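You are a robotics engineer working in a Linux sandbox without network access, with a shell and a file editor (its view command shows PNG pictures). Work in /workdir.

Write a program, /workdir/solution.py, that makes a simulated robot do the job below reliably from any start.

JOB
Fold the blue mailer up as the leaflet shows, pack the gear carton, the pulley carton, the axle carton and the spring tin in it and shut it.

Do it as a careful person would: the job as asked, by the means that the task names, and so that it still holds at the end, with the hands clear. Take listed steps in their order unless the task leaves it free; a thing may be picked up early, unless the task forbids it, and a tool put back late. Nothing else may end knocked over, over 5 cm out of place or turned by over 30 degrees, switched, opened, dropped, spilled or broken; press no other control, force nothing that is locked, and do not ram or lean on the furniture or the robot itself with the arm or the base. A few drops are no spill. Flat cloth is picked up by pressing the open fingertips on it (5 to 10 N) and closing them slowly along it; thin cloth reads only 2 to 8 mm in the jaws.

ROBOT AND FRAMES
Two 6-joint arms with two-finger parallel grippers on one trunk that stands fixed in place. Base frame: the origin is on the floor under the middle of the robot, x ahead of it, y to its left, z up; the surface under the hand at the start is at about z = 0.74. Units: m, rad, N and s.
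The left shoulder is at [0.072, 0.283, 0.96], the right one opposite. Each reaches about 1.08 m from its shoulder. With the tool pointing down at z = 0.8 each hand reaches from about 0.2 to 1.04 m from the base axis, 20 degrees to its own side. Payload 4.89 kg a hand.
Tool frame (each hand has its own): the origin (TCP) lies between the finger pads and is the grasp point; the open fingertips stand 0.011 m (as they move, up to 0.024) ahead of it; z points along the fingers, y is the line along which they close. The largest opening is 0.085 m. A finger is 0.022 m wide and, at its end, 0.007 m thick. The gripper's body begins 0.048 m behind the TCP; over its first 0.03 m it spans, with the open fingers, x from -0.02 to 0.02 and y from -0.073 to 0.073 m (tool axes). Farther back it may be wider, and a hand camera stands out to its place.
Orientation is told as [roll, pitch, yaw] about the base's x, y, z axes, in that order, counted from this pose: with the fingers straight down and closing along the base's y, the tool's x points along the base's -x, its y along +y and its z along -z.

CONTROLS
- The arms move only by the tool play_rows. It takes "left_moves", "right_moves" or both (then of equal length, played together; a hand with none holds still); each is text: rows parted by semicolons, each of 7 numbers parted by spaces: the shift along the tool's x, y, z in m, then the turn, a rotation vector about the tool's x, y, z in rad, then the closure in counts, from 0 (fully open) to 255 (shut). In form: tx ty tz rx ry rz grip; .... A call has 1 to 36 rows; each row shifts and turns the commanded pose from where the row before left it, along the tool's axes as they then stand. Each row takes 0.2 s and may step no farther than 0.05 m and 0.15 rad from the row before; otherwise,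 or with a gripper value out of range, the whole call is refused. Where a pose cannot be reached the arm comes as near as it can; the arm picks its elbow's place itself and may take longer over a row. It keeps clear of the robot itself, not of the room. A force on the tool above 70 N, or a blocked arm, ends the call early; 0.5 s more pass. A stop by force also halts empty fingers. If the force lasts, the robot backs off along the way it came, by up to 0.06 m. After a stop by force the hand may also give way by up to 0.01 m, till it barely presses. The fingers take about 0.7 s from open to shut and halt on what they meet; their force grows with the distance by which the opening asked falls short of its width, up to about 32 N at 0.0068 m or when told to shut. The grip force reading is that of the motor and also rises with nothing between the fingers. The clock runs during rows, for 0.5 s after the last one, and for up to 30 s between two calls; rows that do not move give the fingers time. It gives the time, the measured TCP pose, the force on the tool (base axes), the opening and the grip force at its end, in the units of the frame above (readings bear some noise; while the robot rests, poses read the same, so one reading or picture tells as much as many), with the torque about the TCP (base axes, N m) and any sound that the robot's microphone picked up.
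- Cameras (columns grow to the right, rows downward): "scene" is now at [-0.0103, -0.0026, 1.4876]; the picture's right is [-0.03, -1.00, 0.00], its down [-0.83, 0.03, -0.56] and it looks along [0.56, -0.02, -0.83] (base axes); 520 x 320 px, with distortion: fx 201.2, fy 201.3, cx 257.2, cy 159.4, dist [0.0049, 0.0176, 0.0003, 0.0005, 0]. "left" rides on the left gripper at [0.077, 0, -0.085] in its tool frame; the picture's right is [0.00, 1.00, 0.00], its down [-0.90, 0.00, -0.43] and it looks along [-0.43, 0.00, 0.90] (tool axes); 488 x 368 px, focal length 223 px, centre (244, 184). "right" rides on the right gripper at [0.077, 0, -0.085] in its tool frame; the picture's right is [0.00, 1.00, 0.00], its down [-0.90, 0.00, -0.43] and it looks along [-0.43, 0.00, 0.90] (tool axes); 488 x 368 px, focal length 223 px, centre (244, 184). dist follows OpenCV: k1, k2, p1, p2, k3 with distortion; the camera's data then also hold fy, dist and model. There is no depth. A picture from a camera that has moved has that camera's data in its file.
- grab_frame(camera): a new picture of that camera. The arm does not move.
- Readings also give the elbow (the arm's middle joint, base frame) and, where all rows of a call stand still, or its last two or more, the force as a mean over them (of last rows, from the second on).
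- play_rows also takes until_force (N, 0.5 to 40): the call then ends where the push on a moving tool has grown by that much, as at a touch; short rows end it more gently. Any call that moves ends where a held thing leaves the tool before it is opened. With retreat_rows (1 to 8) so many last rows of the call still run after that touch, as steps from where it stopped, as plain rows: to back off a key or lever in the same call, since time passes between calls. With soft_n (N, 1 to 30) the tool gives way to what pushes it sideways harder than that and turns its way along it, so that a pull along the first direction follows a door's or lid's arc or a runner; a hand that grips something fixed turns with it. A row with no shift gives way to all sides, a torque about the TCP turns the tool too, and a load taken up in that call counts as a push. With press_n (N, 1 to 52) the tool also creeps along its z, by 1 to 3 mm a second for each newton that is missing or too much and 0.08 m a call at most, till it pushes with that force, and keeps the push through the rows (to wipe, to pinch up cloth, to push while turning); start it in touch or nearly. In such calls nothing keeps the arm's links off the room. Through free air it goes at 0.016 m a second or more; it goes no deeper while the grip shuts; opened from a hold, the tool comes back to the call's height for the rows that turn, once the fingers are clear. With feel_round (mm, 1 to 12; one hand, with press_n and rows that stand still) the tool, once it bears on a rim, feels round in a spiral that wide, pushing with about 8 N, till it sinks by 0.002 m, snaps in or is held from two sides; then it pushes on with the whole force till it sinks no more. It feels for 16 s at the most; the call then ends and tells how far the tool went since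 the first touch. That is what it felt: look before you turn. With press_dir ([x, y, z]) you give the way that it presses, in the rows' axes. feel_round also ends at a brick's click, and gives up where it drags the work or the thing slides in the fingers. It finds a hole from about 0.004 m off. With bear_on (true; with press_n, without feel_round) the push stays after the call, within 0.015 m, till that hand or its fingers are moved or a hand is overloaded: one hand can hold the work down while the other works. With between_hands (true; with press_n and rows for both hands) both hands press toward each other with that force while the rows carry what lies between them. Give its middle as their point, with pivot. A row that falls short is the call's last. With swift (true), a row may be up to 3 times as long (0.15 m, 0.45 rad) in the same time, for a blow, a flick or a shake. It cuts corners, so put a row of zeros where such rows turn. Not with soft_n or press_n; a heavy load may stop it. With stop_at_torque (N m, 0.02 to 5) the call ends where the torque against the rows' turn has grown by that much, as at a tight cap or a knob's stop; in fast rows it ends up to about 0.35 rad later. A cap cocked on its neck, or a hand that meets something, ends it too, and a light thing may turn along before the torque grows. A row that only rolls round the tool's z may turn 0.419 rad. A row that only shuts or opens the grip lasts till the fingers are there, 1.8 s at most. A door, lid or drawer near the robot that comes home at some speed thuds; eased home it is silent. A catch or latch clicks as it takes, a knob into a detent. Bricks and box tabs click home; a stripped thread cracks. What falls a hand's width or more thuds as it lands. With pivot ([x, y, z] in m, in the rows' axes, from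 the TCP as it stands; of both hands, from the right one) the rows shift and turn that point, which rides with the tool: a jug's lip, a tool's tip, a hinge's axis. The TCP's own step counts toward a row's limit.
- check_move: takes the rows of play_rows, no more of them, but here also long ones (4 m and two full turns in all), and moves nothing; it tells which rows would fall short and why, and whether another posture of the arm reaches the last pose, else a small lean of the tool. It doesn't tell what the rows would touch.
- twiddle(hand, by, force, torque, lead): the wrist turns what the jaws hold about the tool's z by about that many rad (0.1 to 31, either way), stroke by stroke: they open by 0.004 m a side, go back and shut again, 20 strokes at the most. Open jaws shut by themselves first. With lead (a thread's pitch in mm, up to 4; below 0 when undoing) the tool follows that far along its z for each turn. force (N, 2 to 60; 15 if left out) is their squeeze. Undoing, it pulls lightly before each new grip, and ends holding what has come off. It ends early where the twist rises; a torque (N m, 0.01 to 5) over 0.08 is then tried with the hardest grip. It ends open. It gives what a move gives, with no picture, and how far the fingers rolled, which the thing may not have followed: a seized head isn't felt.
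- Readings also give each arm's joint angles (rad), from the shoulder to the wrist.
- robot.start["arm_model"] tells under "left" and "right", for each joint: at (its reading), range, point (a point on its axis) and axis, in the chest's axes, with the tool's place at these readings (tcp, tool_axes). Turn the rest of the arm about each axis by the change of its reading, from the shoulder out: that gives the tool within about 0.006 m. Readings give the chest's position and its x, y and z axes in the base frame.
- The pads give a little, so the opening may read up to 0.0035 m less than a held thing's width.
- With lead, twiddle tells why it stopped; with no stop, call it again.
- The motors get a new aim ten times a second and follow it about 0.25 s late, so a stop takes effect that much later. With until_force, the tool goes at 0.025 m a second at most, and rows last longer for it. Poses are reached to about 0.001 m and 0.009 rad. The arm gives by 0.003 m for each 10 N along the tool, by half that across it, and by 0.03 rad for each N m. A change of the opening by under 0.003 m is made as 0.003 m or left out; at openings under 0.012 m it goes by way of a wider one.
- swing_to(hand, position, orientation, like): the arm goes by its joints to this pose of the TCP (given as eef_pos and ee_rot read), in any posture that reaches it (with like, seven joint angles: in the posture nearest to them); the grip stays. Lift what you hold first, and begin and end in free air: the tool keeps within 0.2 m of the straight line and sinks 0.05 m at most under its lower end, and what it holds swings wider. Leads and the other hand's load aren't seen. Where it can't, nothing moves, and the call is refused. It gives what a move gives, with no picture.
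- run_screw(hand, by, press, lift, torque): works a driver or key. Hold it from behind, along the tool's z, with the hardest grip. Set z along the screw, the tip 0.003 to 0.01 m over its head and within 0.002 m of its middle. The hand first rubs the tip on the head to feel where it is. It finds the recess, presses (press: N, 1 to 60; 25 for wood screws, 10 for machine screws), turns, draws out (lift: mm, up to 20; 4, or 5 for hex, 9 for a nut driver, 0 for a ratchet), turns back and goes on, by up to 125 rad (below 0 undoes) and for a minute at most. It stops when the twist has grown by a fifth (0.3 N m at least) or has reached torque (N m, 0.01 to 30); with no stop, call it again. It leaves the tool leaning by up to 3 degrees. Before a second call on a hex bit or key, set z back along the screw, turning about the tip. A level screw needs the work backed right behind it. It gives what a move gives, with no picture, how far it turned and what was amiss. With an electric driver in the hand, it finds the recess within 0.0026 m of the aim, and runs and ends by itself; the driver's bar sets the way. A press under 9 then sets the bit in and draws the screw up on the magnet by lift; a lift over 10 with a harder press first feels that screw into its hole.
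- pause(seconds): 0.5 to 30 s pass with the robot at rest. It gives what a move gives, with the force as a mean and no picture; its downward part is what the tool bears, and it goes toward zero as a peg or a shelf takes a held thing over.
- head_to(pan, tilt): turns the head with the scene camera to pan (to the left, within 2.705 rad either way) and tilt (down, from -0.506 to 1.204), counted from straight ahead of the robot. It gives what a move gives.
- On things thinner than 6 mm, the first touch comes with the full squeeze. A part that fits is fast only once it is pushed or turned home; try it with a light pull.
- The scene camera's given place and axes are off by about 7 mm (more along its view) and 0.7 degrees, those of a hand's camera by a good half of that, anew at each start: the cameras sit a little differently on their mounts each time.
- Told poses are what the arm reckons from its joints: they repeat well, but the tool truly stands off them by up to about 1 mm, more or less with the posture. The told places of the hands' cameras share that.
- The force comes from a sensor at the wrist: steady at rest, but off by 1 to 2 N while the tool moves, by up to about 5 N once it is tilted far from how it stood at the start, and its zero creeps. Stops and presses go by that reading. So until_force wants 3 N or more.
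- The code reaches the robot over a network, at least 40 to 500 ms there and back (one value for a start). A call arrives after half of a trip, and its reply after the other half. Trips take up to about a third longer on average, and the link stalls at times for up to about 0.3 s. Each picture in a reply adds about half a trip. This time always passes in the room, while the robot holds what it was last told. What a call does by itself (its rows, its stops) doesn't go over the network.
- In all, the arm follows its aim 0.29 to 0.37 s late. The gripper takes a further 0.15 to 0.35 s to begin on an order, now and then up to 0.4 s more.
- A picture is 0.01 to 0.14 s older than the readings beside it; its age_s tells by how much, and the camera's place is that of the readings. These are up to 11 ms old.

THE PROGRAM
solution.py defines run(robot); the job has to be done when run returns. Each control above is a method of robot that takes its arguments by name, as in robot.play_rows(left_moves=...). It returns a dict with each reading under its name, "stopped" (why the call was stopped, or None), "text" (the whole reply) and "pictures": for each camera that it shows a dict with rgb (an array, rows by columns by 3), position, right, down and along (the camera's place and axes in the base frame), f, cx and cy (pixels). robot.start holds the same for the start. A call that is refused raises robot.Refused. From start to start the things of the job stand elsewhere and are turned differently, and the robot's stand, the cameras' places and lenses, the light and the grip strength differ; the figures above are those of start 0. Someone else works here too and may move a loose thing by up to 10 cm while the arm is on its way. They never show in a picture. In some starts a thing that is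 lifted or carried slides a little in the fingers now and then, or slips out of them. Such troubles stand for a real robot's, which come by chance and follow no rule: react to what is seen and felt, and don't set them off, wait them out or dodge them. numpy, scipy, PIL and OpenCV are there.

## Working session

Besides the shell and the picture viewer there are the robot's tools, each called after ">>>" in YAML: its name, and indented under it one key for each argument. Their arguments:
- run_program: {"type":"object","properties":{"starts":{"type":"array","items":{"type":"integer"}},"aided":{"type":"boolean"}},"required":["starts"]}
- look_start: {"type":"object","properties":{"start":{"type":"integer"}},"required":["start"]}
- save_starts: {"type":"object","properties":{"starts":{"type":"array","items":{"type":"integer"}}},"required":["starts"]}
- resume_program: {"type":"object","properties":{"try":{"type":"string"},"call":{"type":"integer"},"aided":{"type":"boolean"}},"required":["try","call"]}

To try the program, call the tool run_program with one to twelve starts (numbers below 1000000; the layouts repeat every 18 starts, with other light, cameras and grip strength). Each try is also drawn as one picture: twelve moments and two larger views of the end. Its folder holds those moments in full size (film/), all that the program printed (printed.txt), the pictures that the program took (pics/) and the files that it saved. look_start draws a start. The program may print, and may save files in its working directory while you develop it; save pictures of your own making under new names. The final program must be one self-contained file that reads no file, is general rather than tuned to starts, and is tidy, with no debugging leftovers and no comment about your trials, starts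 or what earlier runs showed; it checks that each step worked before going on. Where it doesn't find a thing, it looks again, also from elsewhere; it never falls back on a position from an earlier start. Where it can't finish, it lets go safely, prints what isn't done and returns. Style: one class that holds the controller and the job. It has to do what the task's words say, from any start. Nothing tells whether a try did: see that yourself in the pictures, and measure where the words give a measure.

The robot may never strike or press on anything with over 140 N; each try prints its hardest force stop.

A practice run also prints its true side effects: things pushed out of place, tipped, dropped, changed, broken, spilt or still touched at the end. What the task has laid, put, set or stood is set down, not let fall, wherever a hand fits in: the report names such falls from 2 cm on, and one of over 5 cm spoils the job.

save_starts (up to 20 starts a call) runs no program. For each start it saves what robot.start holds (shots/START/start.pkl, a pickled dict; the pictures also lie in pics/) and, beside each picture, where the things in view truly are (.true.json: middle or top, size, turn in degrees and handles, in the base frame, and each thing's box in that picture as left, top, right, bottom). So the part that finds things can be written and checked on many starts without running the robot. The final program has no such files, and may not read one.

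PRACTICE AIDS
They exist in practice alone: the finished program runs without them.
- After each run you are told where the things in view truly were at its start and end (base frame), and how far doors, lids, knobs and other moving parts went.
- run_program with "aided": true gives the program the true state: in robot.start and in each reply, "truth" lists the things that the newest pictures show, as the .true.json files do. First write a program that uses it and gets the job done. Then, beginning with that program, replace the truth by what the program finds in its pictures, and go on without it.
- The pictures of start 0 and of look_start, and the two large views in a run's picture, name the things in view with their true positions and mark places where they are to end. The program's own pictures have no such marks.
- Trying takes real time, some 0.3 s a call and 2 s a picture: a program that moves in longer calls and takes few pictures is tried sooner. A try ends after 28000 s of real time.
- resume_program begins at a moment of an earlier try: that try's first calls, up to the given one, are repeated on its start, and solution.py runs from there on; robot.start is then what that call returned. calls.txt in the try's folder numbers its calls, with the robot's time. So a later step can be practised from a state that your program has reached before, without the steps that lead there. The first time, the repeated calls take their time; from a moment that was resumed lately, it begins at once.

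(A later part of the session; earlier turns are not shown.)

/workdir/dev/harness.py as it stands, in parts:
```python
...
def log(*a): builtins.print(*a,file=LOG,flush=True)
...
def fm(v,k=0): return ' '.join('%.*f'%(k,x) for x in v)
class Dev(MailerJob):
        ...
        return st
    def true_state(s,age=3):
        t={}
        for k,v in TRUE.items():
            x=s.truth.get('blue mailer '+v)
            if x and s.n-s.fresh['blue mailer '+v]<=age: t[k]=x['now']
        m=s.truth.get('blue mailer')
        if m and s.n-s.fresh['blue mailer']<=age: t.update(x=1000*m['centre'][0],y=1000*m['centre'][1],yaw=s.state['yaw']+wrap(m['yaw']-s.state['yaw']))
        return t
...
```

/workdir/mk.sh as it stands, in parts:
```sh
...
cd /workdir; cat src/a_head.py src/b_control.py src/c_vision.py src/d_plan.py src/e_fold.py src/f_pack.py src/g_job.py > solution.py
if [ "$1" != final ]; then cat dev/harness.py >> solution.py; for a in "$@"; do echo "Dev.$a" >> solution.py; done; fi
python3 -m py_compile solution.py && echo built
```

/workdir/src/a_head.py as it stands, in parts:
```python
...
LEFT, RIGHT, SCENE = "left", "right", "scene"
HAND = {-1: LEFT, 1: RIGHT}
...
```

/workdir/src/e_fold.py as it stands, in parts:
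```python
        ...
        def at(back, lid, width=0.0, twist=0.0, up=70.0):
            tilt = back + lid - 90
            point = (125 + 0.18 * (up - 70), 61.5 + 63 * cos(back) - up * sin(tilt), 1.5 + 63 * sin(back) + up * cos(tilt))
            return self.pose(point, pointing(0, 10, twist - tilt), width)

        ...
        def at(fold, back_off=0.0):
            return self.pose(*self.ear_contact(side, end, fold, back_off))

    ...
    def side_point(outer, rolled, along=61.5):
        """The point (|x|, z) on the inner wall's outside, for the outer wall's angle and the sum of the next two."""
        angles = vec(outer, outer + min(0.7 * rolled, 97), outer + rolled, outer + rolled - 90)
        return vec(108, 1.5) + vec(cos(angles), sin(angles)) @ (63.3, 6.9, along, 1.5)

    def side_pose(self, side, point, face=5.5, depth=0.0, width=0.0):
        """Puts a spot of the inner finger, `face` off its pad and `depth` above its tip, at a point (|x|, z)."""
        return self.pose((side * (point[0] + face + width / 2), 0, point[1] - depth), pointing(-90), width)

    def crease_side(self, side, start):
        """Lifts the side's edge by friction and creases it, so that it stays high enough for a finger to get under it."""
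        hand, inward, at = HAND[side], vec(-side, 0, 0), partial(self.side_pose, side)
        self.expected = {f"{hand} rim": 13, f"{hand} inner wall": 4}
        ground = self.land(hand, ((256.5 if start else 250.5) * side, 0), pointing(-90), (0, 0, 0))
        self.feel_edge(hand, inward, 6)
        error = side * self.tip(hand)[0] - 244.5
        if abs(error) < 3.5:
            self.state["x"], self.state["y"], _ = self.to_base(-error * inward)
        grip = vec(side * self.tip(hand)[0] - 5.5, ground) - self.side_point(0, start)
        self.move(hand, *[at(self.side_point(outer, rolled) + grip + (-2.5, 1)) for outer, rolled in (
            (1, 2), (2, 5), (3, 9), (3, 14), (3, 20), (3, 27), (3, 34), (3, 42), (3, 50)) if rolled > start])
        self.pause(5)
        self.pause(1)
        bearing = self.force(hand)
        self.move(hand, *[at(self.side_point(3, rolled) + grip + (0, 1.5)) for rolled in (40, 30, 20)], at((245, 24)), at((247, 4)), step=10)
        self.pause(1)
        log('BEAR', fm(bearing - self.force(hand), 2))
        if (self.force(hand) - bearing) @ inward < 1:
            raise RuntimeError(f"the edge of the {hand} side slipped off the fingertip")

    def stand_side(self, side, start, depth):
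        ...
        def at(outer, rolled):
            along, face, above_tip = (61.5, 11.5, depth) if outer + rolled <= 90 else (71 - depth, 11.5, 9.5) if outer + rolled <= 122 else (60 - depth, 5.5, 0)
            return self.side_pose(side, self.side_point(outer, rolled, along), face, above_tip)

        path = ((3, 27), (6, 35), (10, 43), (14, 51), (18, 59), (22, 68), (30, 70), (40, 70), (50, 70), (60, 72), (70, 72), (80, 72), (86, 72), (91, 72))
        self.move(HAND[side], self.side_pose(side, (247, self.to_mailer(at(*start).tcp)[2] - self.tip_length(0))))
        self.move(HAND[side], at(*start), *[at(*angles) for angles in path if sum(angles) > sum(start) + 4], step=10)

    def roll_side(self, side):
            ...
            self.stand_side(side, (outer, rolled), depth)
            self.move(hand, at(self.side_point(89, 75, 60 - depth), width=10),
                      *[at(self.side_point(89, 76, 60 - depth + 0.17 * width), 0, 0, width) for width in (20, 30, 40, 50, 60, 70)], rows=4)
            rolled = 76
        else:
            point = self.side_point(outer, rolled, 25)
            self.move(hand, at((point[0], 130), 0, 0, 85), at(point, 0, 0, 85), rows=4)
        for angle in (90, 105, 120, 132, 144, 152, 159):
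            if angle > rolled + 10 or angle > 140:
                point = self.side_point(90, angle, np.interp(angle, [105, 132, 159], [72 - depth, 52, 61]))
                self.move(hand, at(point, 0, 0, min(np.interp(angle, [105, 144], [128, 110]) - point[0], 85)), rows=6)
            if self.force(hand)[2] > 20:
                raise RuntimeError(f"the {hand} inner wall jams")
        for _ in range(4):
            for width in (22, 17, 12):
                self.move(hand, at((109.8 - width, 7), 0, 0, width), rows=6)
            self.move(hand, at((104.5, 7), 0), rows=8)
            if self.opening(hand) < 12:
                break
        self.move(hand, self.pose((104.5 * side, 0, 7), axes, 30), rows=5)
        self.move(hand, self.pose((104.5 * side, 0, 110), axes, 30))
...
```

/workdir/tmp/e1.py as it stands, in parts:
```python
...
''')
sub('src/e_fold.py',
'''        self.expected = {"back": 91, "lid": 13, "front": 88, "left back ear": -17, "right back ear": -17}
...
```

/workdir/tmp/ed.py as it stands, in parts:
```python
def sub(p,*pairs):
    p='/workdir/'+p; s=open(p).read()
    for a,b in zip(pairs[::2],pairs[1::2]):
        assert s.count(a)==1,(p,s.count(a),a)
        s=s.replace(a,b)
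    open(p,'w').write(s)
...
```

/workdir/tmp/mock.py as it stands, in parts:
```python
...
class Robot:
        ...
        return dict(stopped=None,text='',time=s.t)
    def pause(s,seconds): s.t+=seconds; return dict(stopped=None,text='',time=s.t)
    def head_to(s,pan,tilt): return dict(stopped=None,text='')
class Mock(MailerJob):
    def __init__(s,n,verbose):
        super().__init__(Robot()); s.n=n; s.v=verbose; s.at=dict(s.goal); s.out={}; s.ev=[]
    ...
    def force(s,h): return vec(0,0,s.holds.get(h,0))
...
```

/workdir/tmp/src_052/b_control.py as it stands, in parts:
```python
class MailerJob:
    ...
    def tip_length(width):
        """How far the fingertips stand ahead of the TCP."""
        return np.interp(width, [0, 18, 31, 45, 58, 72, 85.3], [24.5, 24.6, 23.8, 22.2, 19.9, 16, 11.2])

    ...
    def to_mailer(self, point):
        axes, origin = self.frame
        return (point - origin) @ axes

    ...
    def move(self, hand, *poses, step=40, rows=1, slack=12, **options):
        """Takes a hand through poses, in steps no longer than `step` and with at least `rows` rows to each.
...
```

```bash
cd /workdir; python3 - <<'EOF'
exec(open('/workdir/tmp/ed.py').read())
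sub('src/e_fold.py',"        log('BEAR', fm(bearing - self.force(hand), 2))\n","",
"""            along, face, above_tip = (61.5, 11.5, depth) if outer + rolled <= 90 else (71 - depth, 11.5, 9.5) if outer + rolled <= 122 else (60 - depth, 5.5, 0)
            return self.side_pose(side, self.side_point(outer, rolled, along), face, above_tip)

        path = ((3, 27), (6, 35), (10, 43), (14, 51), (18, 59), (22, 68), (30, 70), (40, 70), (50, 70), (60, 72), (70, 72), (80, 72), (86, 72), (91, 72))
        self.move(HAND[side], self.side_pose(side, (247, self.to_mailer(at(*start).tcp)[2] - self.tip_length(0))))
        self.move(HAND[side], at(*start), *[at(*angles) for angles in path if sum(angles) > sum(start) + 4], step=10)
""","""            along, *spot = ((61.5, 11.5, depth), (71 - depth, 11.5, 9.5), (60 - depth, 5.5, 0))[np.searchsorted((90, 122), outer + rolled)]
            return self.side_pose(side, self.side_point(outer, rolled, along), *spot)

        hand, height = HAND[side], self.to_mailer(at(*start).tcp)[2] - self.tip_length(0)
        path = ((3, 27), (6, 35), (10, 43), (14, 51), (18, 59), (22, 68), (30, 70), (40, 70), (50, 70),
                (60, 72), (70, 72), (80, 72), (86, 72), (91, 72))
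        self.move(hand, self.side_pose(side, (250, height)))
        self.move(hand, at(*start), *[at(*angles) for angles in path if sum(angles) > sum(start) + 4], step=10)
""",
"""        self.move(hand, *[at(self.side_point(3, rolled) + grip + (0, 1.5)) for rolled in (40, 30, 20)], at((245, 24)), at((247, 4)), step=10)
""","""        self.move(hand, *[at(self.side_point(3, rolled) + grip + (0, 1.5)) for rolled in (40, 30, 20)], at((247, 22)), step=10)
""",
"""            if angle > rolled + 10 or angle > 140:
                point = self.side_point(90, angle, np.interp(angle, [105, 132, 159], [72 - depth, 52, 61]))
                self.move(hand, at(point, 0, 0, min(np.interp(angle, [105, 144], [128, 110]) - point[0], 85)), rows=6)
""","""            point = self.side_point(90, angle, np.interp(angle, [105, 132, 159], [72 - depth, 52, 61]))
            if angle > min(rolled + 10, 140):
                self.move(hand, at(point, 0, 0, min(np.interp(angle, [105, 144], [128, 110]) - point[0], 85)), rows=6)
""")
sub('dev/harness.py',"    def true_state(s,age=3):","    def pause(s,seconds):\n        super().pause(seconds)\n        if seconds==1: log('PAUSE',fm(s.force(LEFT),2),'|',fm(s.force(RIGHT),2))\n    def true_state(s,age=3):")
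EOF
cat tmp/mock.py | head -90; awk 'length>140{print FILENAME": "FNR": "length}' src/*.py | head
```

```text
"""kinematic dry run: python3 tmp/mock.py [v] starts"""
exec(open('/workdir/tmp/i6.py').read().split('def sets')[0])
import traceback
from scipy.spatial import cKDTree
G={}; exec(open('/workdir/dev/geo.py').read(),G)
HULL={w:G['hull'](w) for w in range(0,90,5)}
cv2.setNumThreads(1)
class Robot:
    class Refused(Exception): pass
    def __init__(s):
        s.start=pickle.load(open('/workdir/shots/0/start.pkl','rb')); s.r={k:v for k,v in s.start.items() if k not in('pictures',)}; s.t=0; s.calls=0
    def play_rows(s,left_moves=None,right_moves=None,**o):
        assert not(left_moves and right_moves) or left_moves.count(';')==right_moves.count(';')
        h=LEFT if left_moves else RIGHT; rows=np.array([r.split() for r in (left_moves or right_moves).split(';')],float)
        assert 1<=len(rows)<=36 and np.linalg.norm(rows[:,:3],axis=1).max()<=.05 and np.linalg.norm(rows[:,3:6],axis=1).max()<=.15,rows
        s.t+=.2*len(rows)+.9; s.calls+=1
        return dict(stopped=None,text='',time=s.t)
    def pause(s,seconds): s.t+=seconds; return dict(stopped=None,text='',time=s.t)
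    def head_to(s,pan,tilt): return dict(stopped=None,text='')
class Mock(MailerJob):
    def __init__(s,n,verbose):
        super().__init__(Robot()); s.n=n; s.v=verbose; s.at=dict(s.goal); s.out={}; s.ev=[]
        t=pickle.load(open('/workdir/tmp/leaf.pkl','rb'))[n%18]; s.leaf=vec(1000*t['centre'][0],1000*t['centre'][1],740),turn(z=t['yaw'])
    def measured(s,h): return (s.at[h].tcp,s.at[h].axes) if hasattr(s,'at') else super().measured(h)
    def opening(s,h): return 40 if traceback.extract_stack()[-2].name in('carry',) else s.at[h].width+10 if traceback.extract_stack()[-2].name=='pick' else s.at[h].width if hasattr(s,'at') else super().opening(h)
    def pts(s,p):
        H=HULL[int(round(p.width/5))*5]; return p.tcp+(H[:,:3]+(0,0,s.tip_length(p.width)))@p.axes.T,H[:,3]
    def flag(s,k,v):
        if v<s.out.get(k,(999,))[0]: s.out[k]=(v,)
    def play(s,paths,**o):
        for h,path in paths.items(): s.check(h,path)
        r=super().play(paths,**o); s.at.update({h:p[-1] for h,p in paths.items()}); return r
    def check(s,h,path):
        fr=[f.name+':%d'%f.lineno for f in traceback.extract_stack()[:-1] if f.name not in('move','play','check','shift','<lambda>','touch_down')][-1]
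        other=cKDTree(s.pts(s.at[HAND[-SIDE[h]]])[0]); op=s.at[HAND[-SIDE[h]]]; F=list(zip(PANELS,[x[0] for x in s.slabs],*s.panel_frames(s.state)))
        for p in path:
            lw=s.leeway(h,p.tcp,p.axes)
            if lw<3: s.flag((fr,h[0],'leeway'),lw)
            W,part=s.pts(p); d=other.query(W,distance_upper_bound=40)[0].min()
            if d<15: s.flag((fr,h[0],'hands'),d)
            d=np.linalg.norm(p.tcp-242*p.axes[:,2]-op.tcp+242*op.axes[:,2])
            if d<200: s.flag((fr,h[0],'wrists'),d)
            if s.table:
                L=(W-s.leaf[0])@s.leaf[1]; d=np.max([abs(L[:,0])-210,abs(L[:,1])-96.5,L[:,2]-265,(-96.5+.505*L[:,2]-L[:,1])*.893],axis=0).min()
                if d<25: s.flag((fr,h[0],'leaflet'),d)
                m=W[:,2]<s.state['z']+70
                if m.any() and s.map_value(s.table['taken'],W[m]).any(): s.flag((fr,h[0],'taken'),0)
                m=W[:,2]<s.state['z']+20
                for nm,pl in s.items.items():
                    if m.any() and not any(k in fr for k in('pick','carry','release','push_item')):
                        d=s.outside_item(nm,pl,W[m])[0].min()
                        if d<3: s.flag((fr,h[0],nm[:4]),d)
                if s.v and not any(k in fr for k in s.CONTACT):
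                    for nm,sl,A,t in F:
                        d=(((W-t)@A)@sl[:,:3].T+sl[:,3]).max(1); i=d.argmin()
                        if d[i]<6: s.flag((fr,h[0],nm,G['PART'][int(part[i])]),d[i])
    CONTACT=('bear_down','feel_edge','lift_back','raise_front','press_back','straighten','fold_ear','roll_side','fold_wing','crease_tuck','shut_lid','land','rise')
    def touch_down(s,h,depth=25,force=4,step=3):
        s.clicks+=2; fr=traceback.extract_stack()[-2].name; z0=s.tip(h)[2]
        z=max({'land':-.4,'hold_panel':8,'survey':2.6,'hold_rim':66,'pick':-9,'carry':7,'push_item':-9,'roll_side':67,'shut_lid':62}[fr],z0-depth)
        s.shift(h,(0,0,z-z0),step=3); return z
    def feel_edge(s,h,d,f,first=5): s.shift(h,d*(first+2))
    def force(s,h): return vec(0,0,s.holds.get(h,0))
    def look(s,*c): s.robot.t+=.4*len(c); return []
    def fit(s,views,state,*a): return Fit(state,1,0)
    def search_mailer(s,*a): s.m=s.load(); return {k:s.m[0][k] for k in('x','y','yaw')},.9
    def load(s):
        m=list(pickle.load(open(f'/workdir/tmp/map{s.n}.pkl','rb')))
        if os.environ.get('Q'):
            g=np.random.default_rng(s.n+1000*int(os.environ['Q'])); d=vec(g.uniform(-30,60),g.uniform(-100,100),0)
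            m[1]['grid']=m[1]['grid']+d; m[2]={k:v+d for k,v in m[2].items()}; m[0]['x']+=d[0]; m[0]['y']+=d[1]; s.leaf=(s.leaf[0]+d,s.leaf[1]); s.table=m[1]; s.items=m[2]
            for _ in range(300):
                t={**m[0],'x':m[0]['x']+g.uniform(-50,50),'y':m[0]['y']+g.uniform(-70,70),'yaw':m[0]['yaw']+g.uniform(-30,30)}; c=s.silhouette(t,m[1]['grid'])
                if not m[1]['taken'][c].any() and s.from_items(ITEMS)[c].min()>5 and m[1]['from edge'][c].min()>-5: m[0]=t; break
            s.table={}; s.items={}; print('  at',*np.round([m[0][k] for k in('x','y','yaw')]),'start shift',np.round(d[:2]))
        return m
    def calibrate(s,*a): s.state.update(s.m[0])
    def map_table(s,v): s.table=s.m[1]
    def find_items(s,v): s.items=s.m[2]
    def see_item(s,n,v,half):
        if os.environ.get('R') and half==130:
            if not hasattr(s,'rng'): s.rng=np.random.default_rng(s.n+int(os.environ['R'])); s.mv=set()
            if n not in s.mv and s.rng.random()<.3:
                s.mv.add(n); low=s.border_points(s.state); low=low[low[:,2]<770]
                for _ in range(50):
                    a=s.rng.random()*360; p=s.items[n]+vec(cos(a),sin(a),0)*s.rng.uniform(60,100); g=s.table['grid']; m=s.outside_item(n,p,g)[0]<4
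                    if s.outside_item(n,p,low)[0].min()>4 and not(abs(s.to_mailer(vec(*p[:2],0))[:2])<(110,65)).all() and (s.state['back']>30 or not s.silhouette(s.state,g)[m].any()) and s.table['from edge'][m].min()>0 and not s.table['taken'][m].any() and s.from_items(set(ITEMS)-{n})[m].min()>0:
                        s.items[n]=p; s.ev.append('MOVED-%s(%d,%d)'%(n[0],*s.item_place(n)[:2])); break
        return True
    def drag_flat(s,w):
src/c_vision.py: 186: 142
src/c_vision.py: 338: 143
src/c_vision.py: 383: 153
src/d_plan.py: 19: 144
src/d_plan.py: 50: 142
src/d_plan.py: 70: 141
src/d_plan.py: 171: 144
src/e_fold.py: 154: 144
src/e_fold.py: 333: 145
src/f_pack.py: 47: 149
```

```bash
cd /workdir; ls src tmp dev; cat tmp/mock.py; cat tmp/mk.sh; cat mk.sh
```

```text
dev:
b1.py
b2.py
b3.py
core.py
e1.py
e10.py
e2.py
e3.py
e4.py
e5.py
e6.py
e7.py
e8.py
e9.py
exp_153.py
exp_153b.py
exp_153c.py
exp_drag.py
exp_r2.py
exp_roll.py
geo.py
harness.py
probe.py
steps.py
steps_old.py
x_reach.py
x_slide.py

src:
a_head.py
b_control.py
c_vision.py
d_plan.py
e_fold.py
f_pack.py
g_job.py

tmp:
a.png
around.py
b.png
cal153.pkl
cal153.py
cal18.pkl
cal19.pkl
cal20.pkl
cal21.pkl
cal22.pkl
cal23.pkl
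cal24.pkl
cal25.pkl
cal26.pkl
cal27.pkl
cal28.pkl
cal29.pkl
cm.py
col.py
dm.py
e1.py
ed.py
g1.py
g2.py
g3.py
g4.py
geo.py
hyp_038_start38.pkl
hyp_038_start40.pkl
hyp_040_start54.pkl
hyp_040_start67.pkl
i1.py
i2.py
i3.py
i4.py
i5.py
i6.py
i7.py
i8.py
inside.py
iset.py
leaf.pkl
lg.sh
lib.py
m1.py
m1.txt
m150.py
m2.txt
map18.pkl
map19.pkl
map20.pkl
map21.pkl
map22.pkl
map23.pkl
map24.pkl
map25.pkl
map26.pkl
map27.pkl
map28.pkl
map29.pkl
map30.pkl
map31.pkl
map32.pkl
map33.pkl
map34.pkl
map35.pkl
mk.sh
mock.py
new_roll.py
o1.txt
o2.txt
o3.txt
o4.txt
p1.py
p2.py
pp.py
pr.py
pr2.py
ps.txt
q.py
q1.py
q2.py
r1.py
rect.py
scenes0.png
scenes1.png
src_036
src_040
src_041
src_046
src_047
src_050
src_052
t1.py
t2.py
t3.py
t4.py
t5.py
t6.py
t7.py
t8.py
t9.py
top.py
v1.py
v2.py
v3.py
v5.py
v6.py
"""kinematic dry run: python3 tmp/mock.py [v] starts"""
exec(open('/workdir/tmp/i6.py').read().split('def sets')[0])
import traceback
from scipy.spatial import cKDTree
G={}; exec(open('/workdir/dev/geo.py').read(),G)
HULL={w:G['hull'](w) for w in range(0,90,5)}
cv2.setNumThreads(1)
class Robot:
    class Refused(Exception): pass
    def __init__(s):
        s.start=pickle.load(open('/workdir/shots/0/start.pkl','rb')); s.r={k:v for k,v in s.start.items() if k not in('pictures',)}; s.t=0; s.calls=0
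    def play_rows(s,left_moves=None,right_moves=None,**o):
        assert not(left_moves and right_moves) or left_moves.count(';')==right_moves.count(';')
        h=LEFT if left_moves else RIGHT; rows=np.array([r.split() for r in (left_moves or right_moves).split(';')],float)
        assert 1<=len(rows)<=36 and np.linalg.norm(rows[:,:3],axis=1).max()<=.05 and np.linalg.norm(rows[:,3:6],axis=1).max()<=.15,rows
        s.t+=.2*len(rows)+.9; s.calls+=1
        return dict(stopped=None,text='',time=s.t)
    def pause(s,seconds): s.t+=seconds; return dict(stopped=None,text='',time=s.t)
    def head_to(s,pan,tilt): return dict(stopped=None,text='')
class Mock(MailerJob):
    def __init__(s,n,verbose):
        super().__init__(Robot()); s.n=n; s.v=verbose; s.at=dict(s.goal); s.out={}; s.ev=[]
        t=pickle.load(open('/workdir/tmp/leaf.pkl','rb'))[n%18]; s.leaf=vec(1000*t['centre'][0],1000*t['centre'][1],740),turn(z=t['yaw'])
    def measured(s,h): return (s.at[h].tcp,s.at[h].axes) if hasattr(s,'at') else super().measured(h)
    def opening(s,h): return 40 if traceback.extract_stack()[-2].name in('carry',) else s.at[h].width+10 if traceback.extract_stack()[-2].name=='pick' else s.at[h].width if hasattr(s,'at') else super().opening(h)
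    def pts(s,p):
        H=HULL[int(round(p.width/5))*5]; return p.tcp+(H[:,:3]+(0,0,s.tip_length(p.width)))@p.axes.T,H[:,3]
    def flag(s,k,v):
        if v<s.out.get(k,(999,))[0]: s.out[k]=(v,)
    def play(s,paths,**o):
        for h,path in paths.items(): s.check(h,path)
        r=super().play(paths,**o); s.at.update({h:p[-1] for h,p in paths.items()}); return r
    def check(s,h,path):
        fr=[f.name+':%d'%f.lineno for f in traceback.extract_stack()[:-1] if f.name not in('move','play','check','shift','<lambda>','touch_down')][-1]
        other=cKDTree(s.pts(s.at[HAND[-SIDE[h]]])[0]); op=s.at[HAND[-SIDE[h]]]; F=list(zip(PANELS,[x[0] for x in s.slabs],*s.panel_frames(s.state)))
        for p in path:
            lw=s.leeway(h,p.tcp,p.axes)
            if lw<3: s.flag((fr,h[0],'leeway'),lw)
            W,part=s.pts(p); d=other.query(W,distance_upper_bound=40)[0].min()
            if d<15: s.flag((fr,h[0],'hands'),d)
            d=np.linalg.norm(p.tcp-242*p.axes[:,2]-op.tcp+242*op.axes[:,2])
            if d<200: s.flag((fr,h[0],'wrists'),d)
            if s.table:
                L=(W-s.leaf[0])@s.leaf[1]; d=np.max([abs(L[:,0])-210,abs(L[:,1])-96.5,L[:,2]-265,(-96.5+.505*L[:,2]-L[:,1])*.893],axis=0).min()
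                if d<25: s.flag((fr,h[0],'leaflet'),d)
                m=W[:,2]<s.state['z']+70
                if m.any() and s.map_value(s.table['taken'],W[m]).any(): s.flag((fr,h[0],'taken'),0)
                m=W[:,2]<s.state['z']+20
                for nm,pl in s.items.items():
                    if m.any() and not any(k in fr for k in('pick','carry','release','push_item')):
                        d=s.outside_item(nm,pl,W[m])[0].min()
                        if d<3: s.flag((fr,h[0],nm[:4]),d)
                if s.v and not any(k in fr for k in s.CONTACT):
                    for nm,sl,A,t in F:
                        d=(((W-t)@A)@sl[:,:3].T+sl[:,3]).max(1); i=d.argmin()
                        if d[i]<6: s.flag((fr,h[0],nm,G['PART'][int(part[i])]),d[i])
    CONTACT=('bear_down','feel_edge','lift_back','raise_front','press_back','straighten','fold_ear','roll_side','fold_wing','crease_tuck','shut_lid','land','rise')
    def touch_down(s,h,depth=25,force=4,step=3):
        s.clicks+=2; fr=traceback.extract_stack()[-2].name; z0=s.tip(h)[2]
        z=max({'land':-.4,'hold_panel':8,'survey':2.6,'hold_rim':66,'pick':-9,'carry':7,'push_item':-9,'roll_side':67,'shut_lid':62}[fr],z0-depth)
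        s.shift(h,(0,0,z-z0),step=3); return z
    def feel_edge(s,h,d,f,first=5): s.shift(h,d*(first+2))
    def force(s,h): return vec(0,0,s.holds.get(h,0))
    def look(s,*c): s.robot.t+=.4*len(c); return []
    def fit(s,views,state,*a): return Fit(state,1,0)
    def search_mailer(s,*a): s.m=s.load(); return {k:s.m[0][k] for k in('x','y','yaw')},.9
    def load(s):
        m=list(pickle.load(open(f'/workdir/tmp/map{s.n}.pkl','rb')))
        if os.environ.get('Q'):
            g=np.random.default_rng(s.n+1000*int(os.environ['Q'])); d=vec(g.uniform(-30,60),g.uniform(-100,100),0)
            m[1]['grid']=m[1]['grid']+d; m[2]={k:v+d for k,v in m[2].items()}; m[0]['x']+=d[0]; m[0]['y']+=d[1]; s.leaf=(s.leaf[0]+d,s.leaf[1]); s.table=m[1]; s.items=m[2]
            for _ in range(300):
                t={**m[0],'x':m[0]['x']+g.uniform(-50,50),'y':m[0]['y']+g.uniform(-70,70),'yaw':m[0]['yaw']+g.uniform(-30,30)}; c=s.silhouette(t,m[1]['grid'])
                if not m[1]['taken'][c].any() and s.from_items(ITEMS)[c].min()>5 and m[1]['from edge'][c].min()>-5: m[0]=t; break
            s.table={}; s.items={}; print('  at',*np.round([m[0][k] for k in('x','y','yaw')]),'start shift',np.round(d[:2]))
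        return m
    def calibrate(s,*a): s.state.update(s.m[0])
    def map_table(s,v): s.table=s.m[1]
    def find_items(s,v): s.items=s.m[2]
    def see_item(s,n,v,half):
        if os.environ.get('R') and half==130:
            if not hasattr(s,'rng'): s.rng=np.random.default_rng(s.n+int(os.environ['R'])); s.mv=set()
            if n not in s.mv and s.rng.random()<.3:
                s.mv.add(n); low=s.border_points(s.state); low=low[low[:,2]<770]
                for _ in range(50):
                    a=s.rng.random()*360; p=s.items[n]+vec(cos(a),sin(a),0)*s.rng.uniform(60,100); g=s.table['grid']; m=s.outside_item(n,p,g)[0]<4
                    if s.outside_item(n,p,low)[0].min()>4 and not(abs(s.to_mailer(vec(*p[:2],0))[:2])<(110,65)).all() and (s.state['back']>30 or not s.silhouette(s.state,g)[m].any()) and s.table['from edge'][m].min()>0 and not s.table['taken'][m].any() and s.from_items(set(ITEMS)-{n})[m].min()>0:
                        s.items[n]=p; s.ev.append('MOVED-%s(%d,%d)'%(n[0],*s.item_place(n)[:2])); break
        return True
    def drag_flat(s,w):
        super().drag_flat(w); s.ev.append('at'+str([np.round(s.to_mailer(s.goal[h].tcp)[:2],-1) for h in SIDE]).replace('array','').replace('[','').replace(']','').replace(' ','').replace('.',''))
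    def slide(s,w): s.ev.append('slide%d(%d,%d,%d)'%(len(w)-1,*w[-1])); super().slide(w)
    def set_aside(s,n,r): a=s.items[n]; super().set_aside(n,r); s.ev.append('aside-%s%d'%(n[0],np.linalg.norm((s.items[n]-a)[:2])))
    def pack(s,n):
        s.ev.append('%s(%d,%d)'%(n[0],*s.item_place(n)[:2])) if os.environ.get('P') else 0; super().pack(n)
    def steps(s):
        def w(what,m):
            def f(*a):
                s.out={}; s.ev=[]
                try: m(*a)
                finally:
                    if s.out or s.ev: print('  ',what,*s.ev,*['[%s %.0f]'%(' '.join(k),v[0]) for k,v in s.out.items()],flush=True)
            return f
        return [(what,w(what,m),*a) for what,m,*a in super().steps()]
if __name__=='__main__':
    a=sys.argv[1:]; v=a[0]=='v'
    for n in a[v:]:
        J=Mock(int(n),v); print('start',n); J.run(); print('   time %.0f calls %d'%(J.robot.t,J.robot.calls))
cd /workdir; sh mk.sh final; (python3 tmp/mock.py ${1:-18 19 20 21 22 23} > tmp/m1.txt 2>&1 &  python3 tmp/mock.py ${2:-24 25 26 27 28 29} > tmp/m2.txt 2>&1; wait); cat tmp/m1.txt tmp/m2.txt | sed -E 's/\[set_jaws[^]]*\]//g; s/\[[a-z_0-9:]* [lr] wrists (1[6-9].|200)\]//g' | grep -E '\[|slide|aside|start|Error|line|Giving|Not|Mishap|MOVED' | cut -c1-300
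# mk.sh [dev settings...]: final build with no args = "final"
cd /workdir; cat src/a_head.py src/b_control.py src/c_vision.py src/d_plan.py src/e_fold.py src/f_pack.py src/g_job.py > solution.py
if [ "$1" != final ]; then cat dev/harness.py >> solution.py; for a in "$@"; do echo "Dev.$a" >> solution.py; done; fi
python3 -m py_compile solution.py && echo built
```

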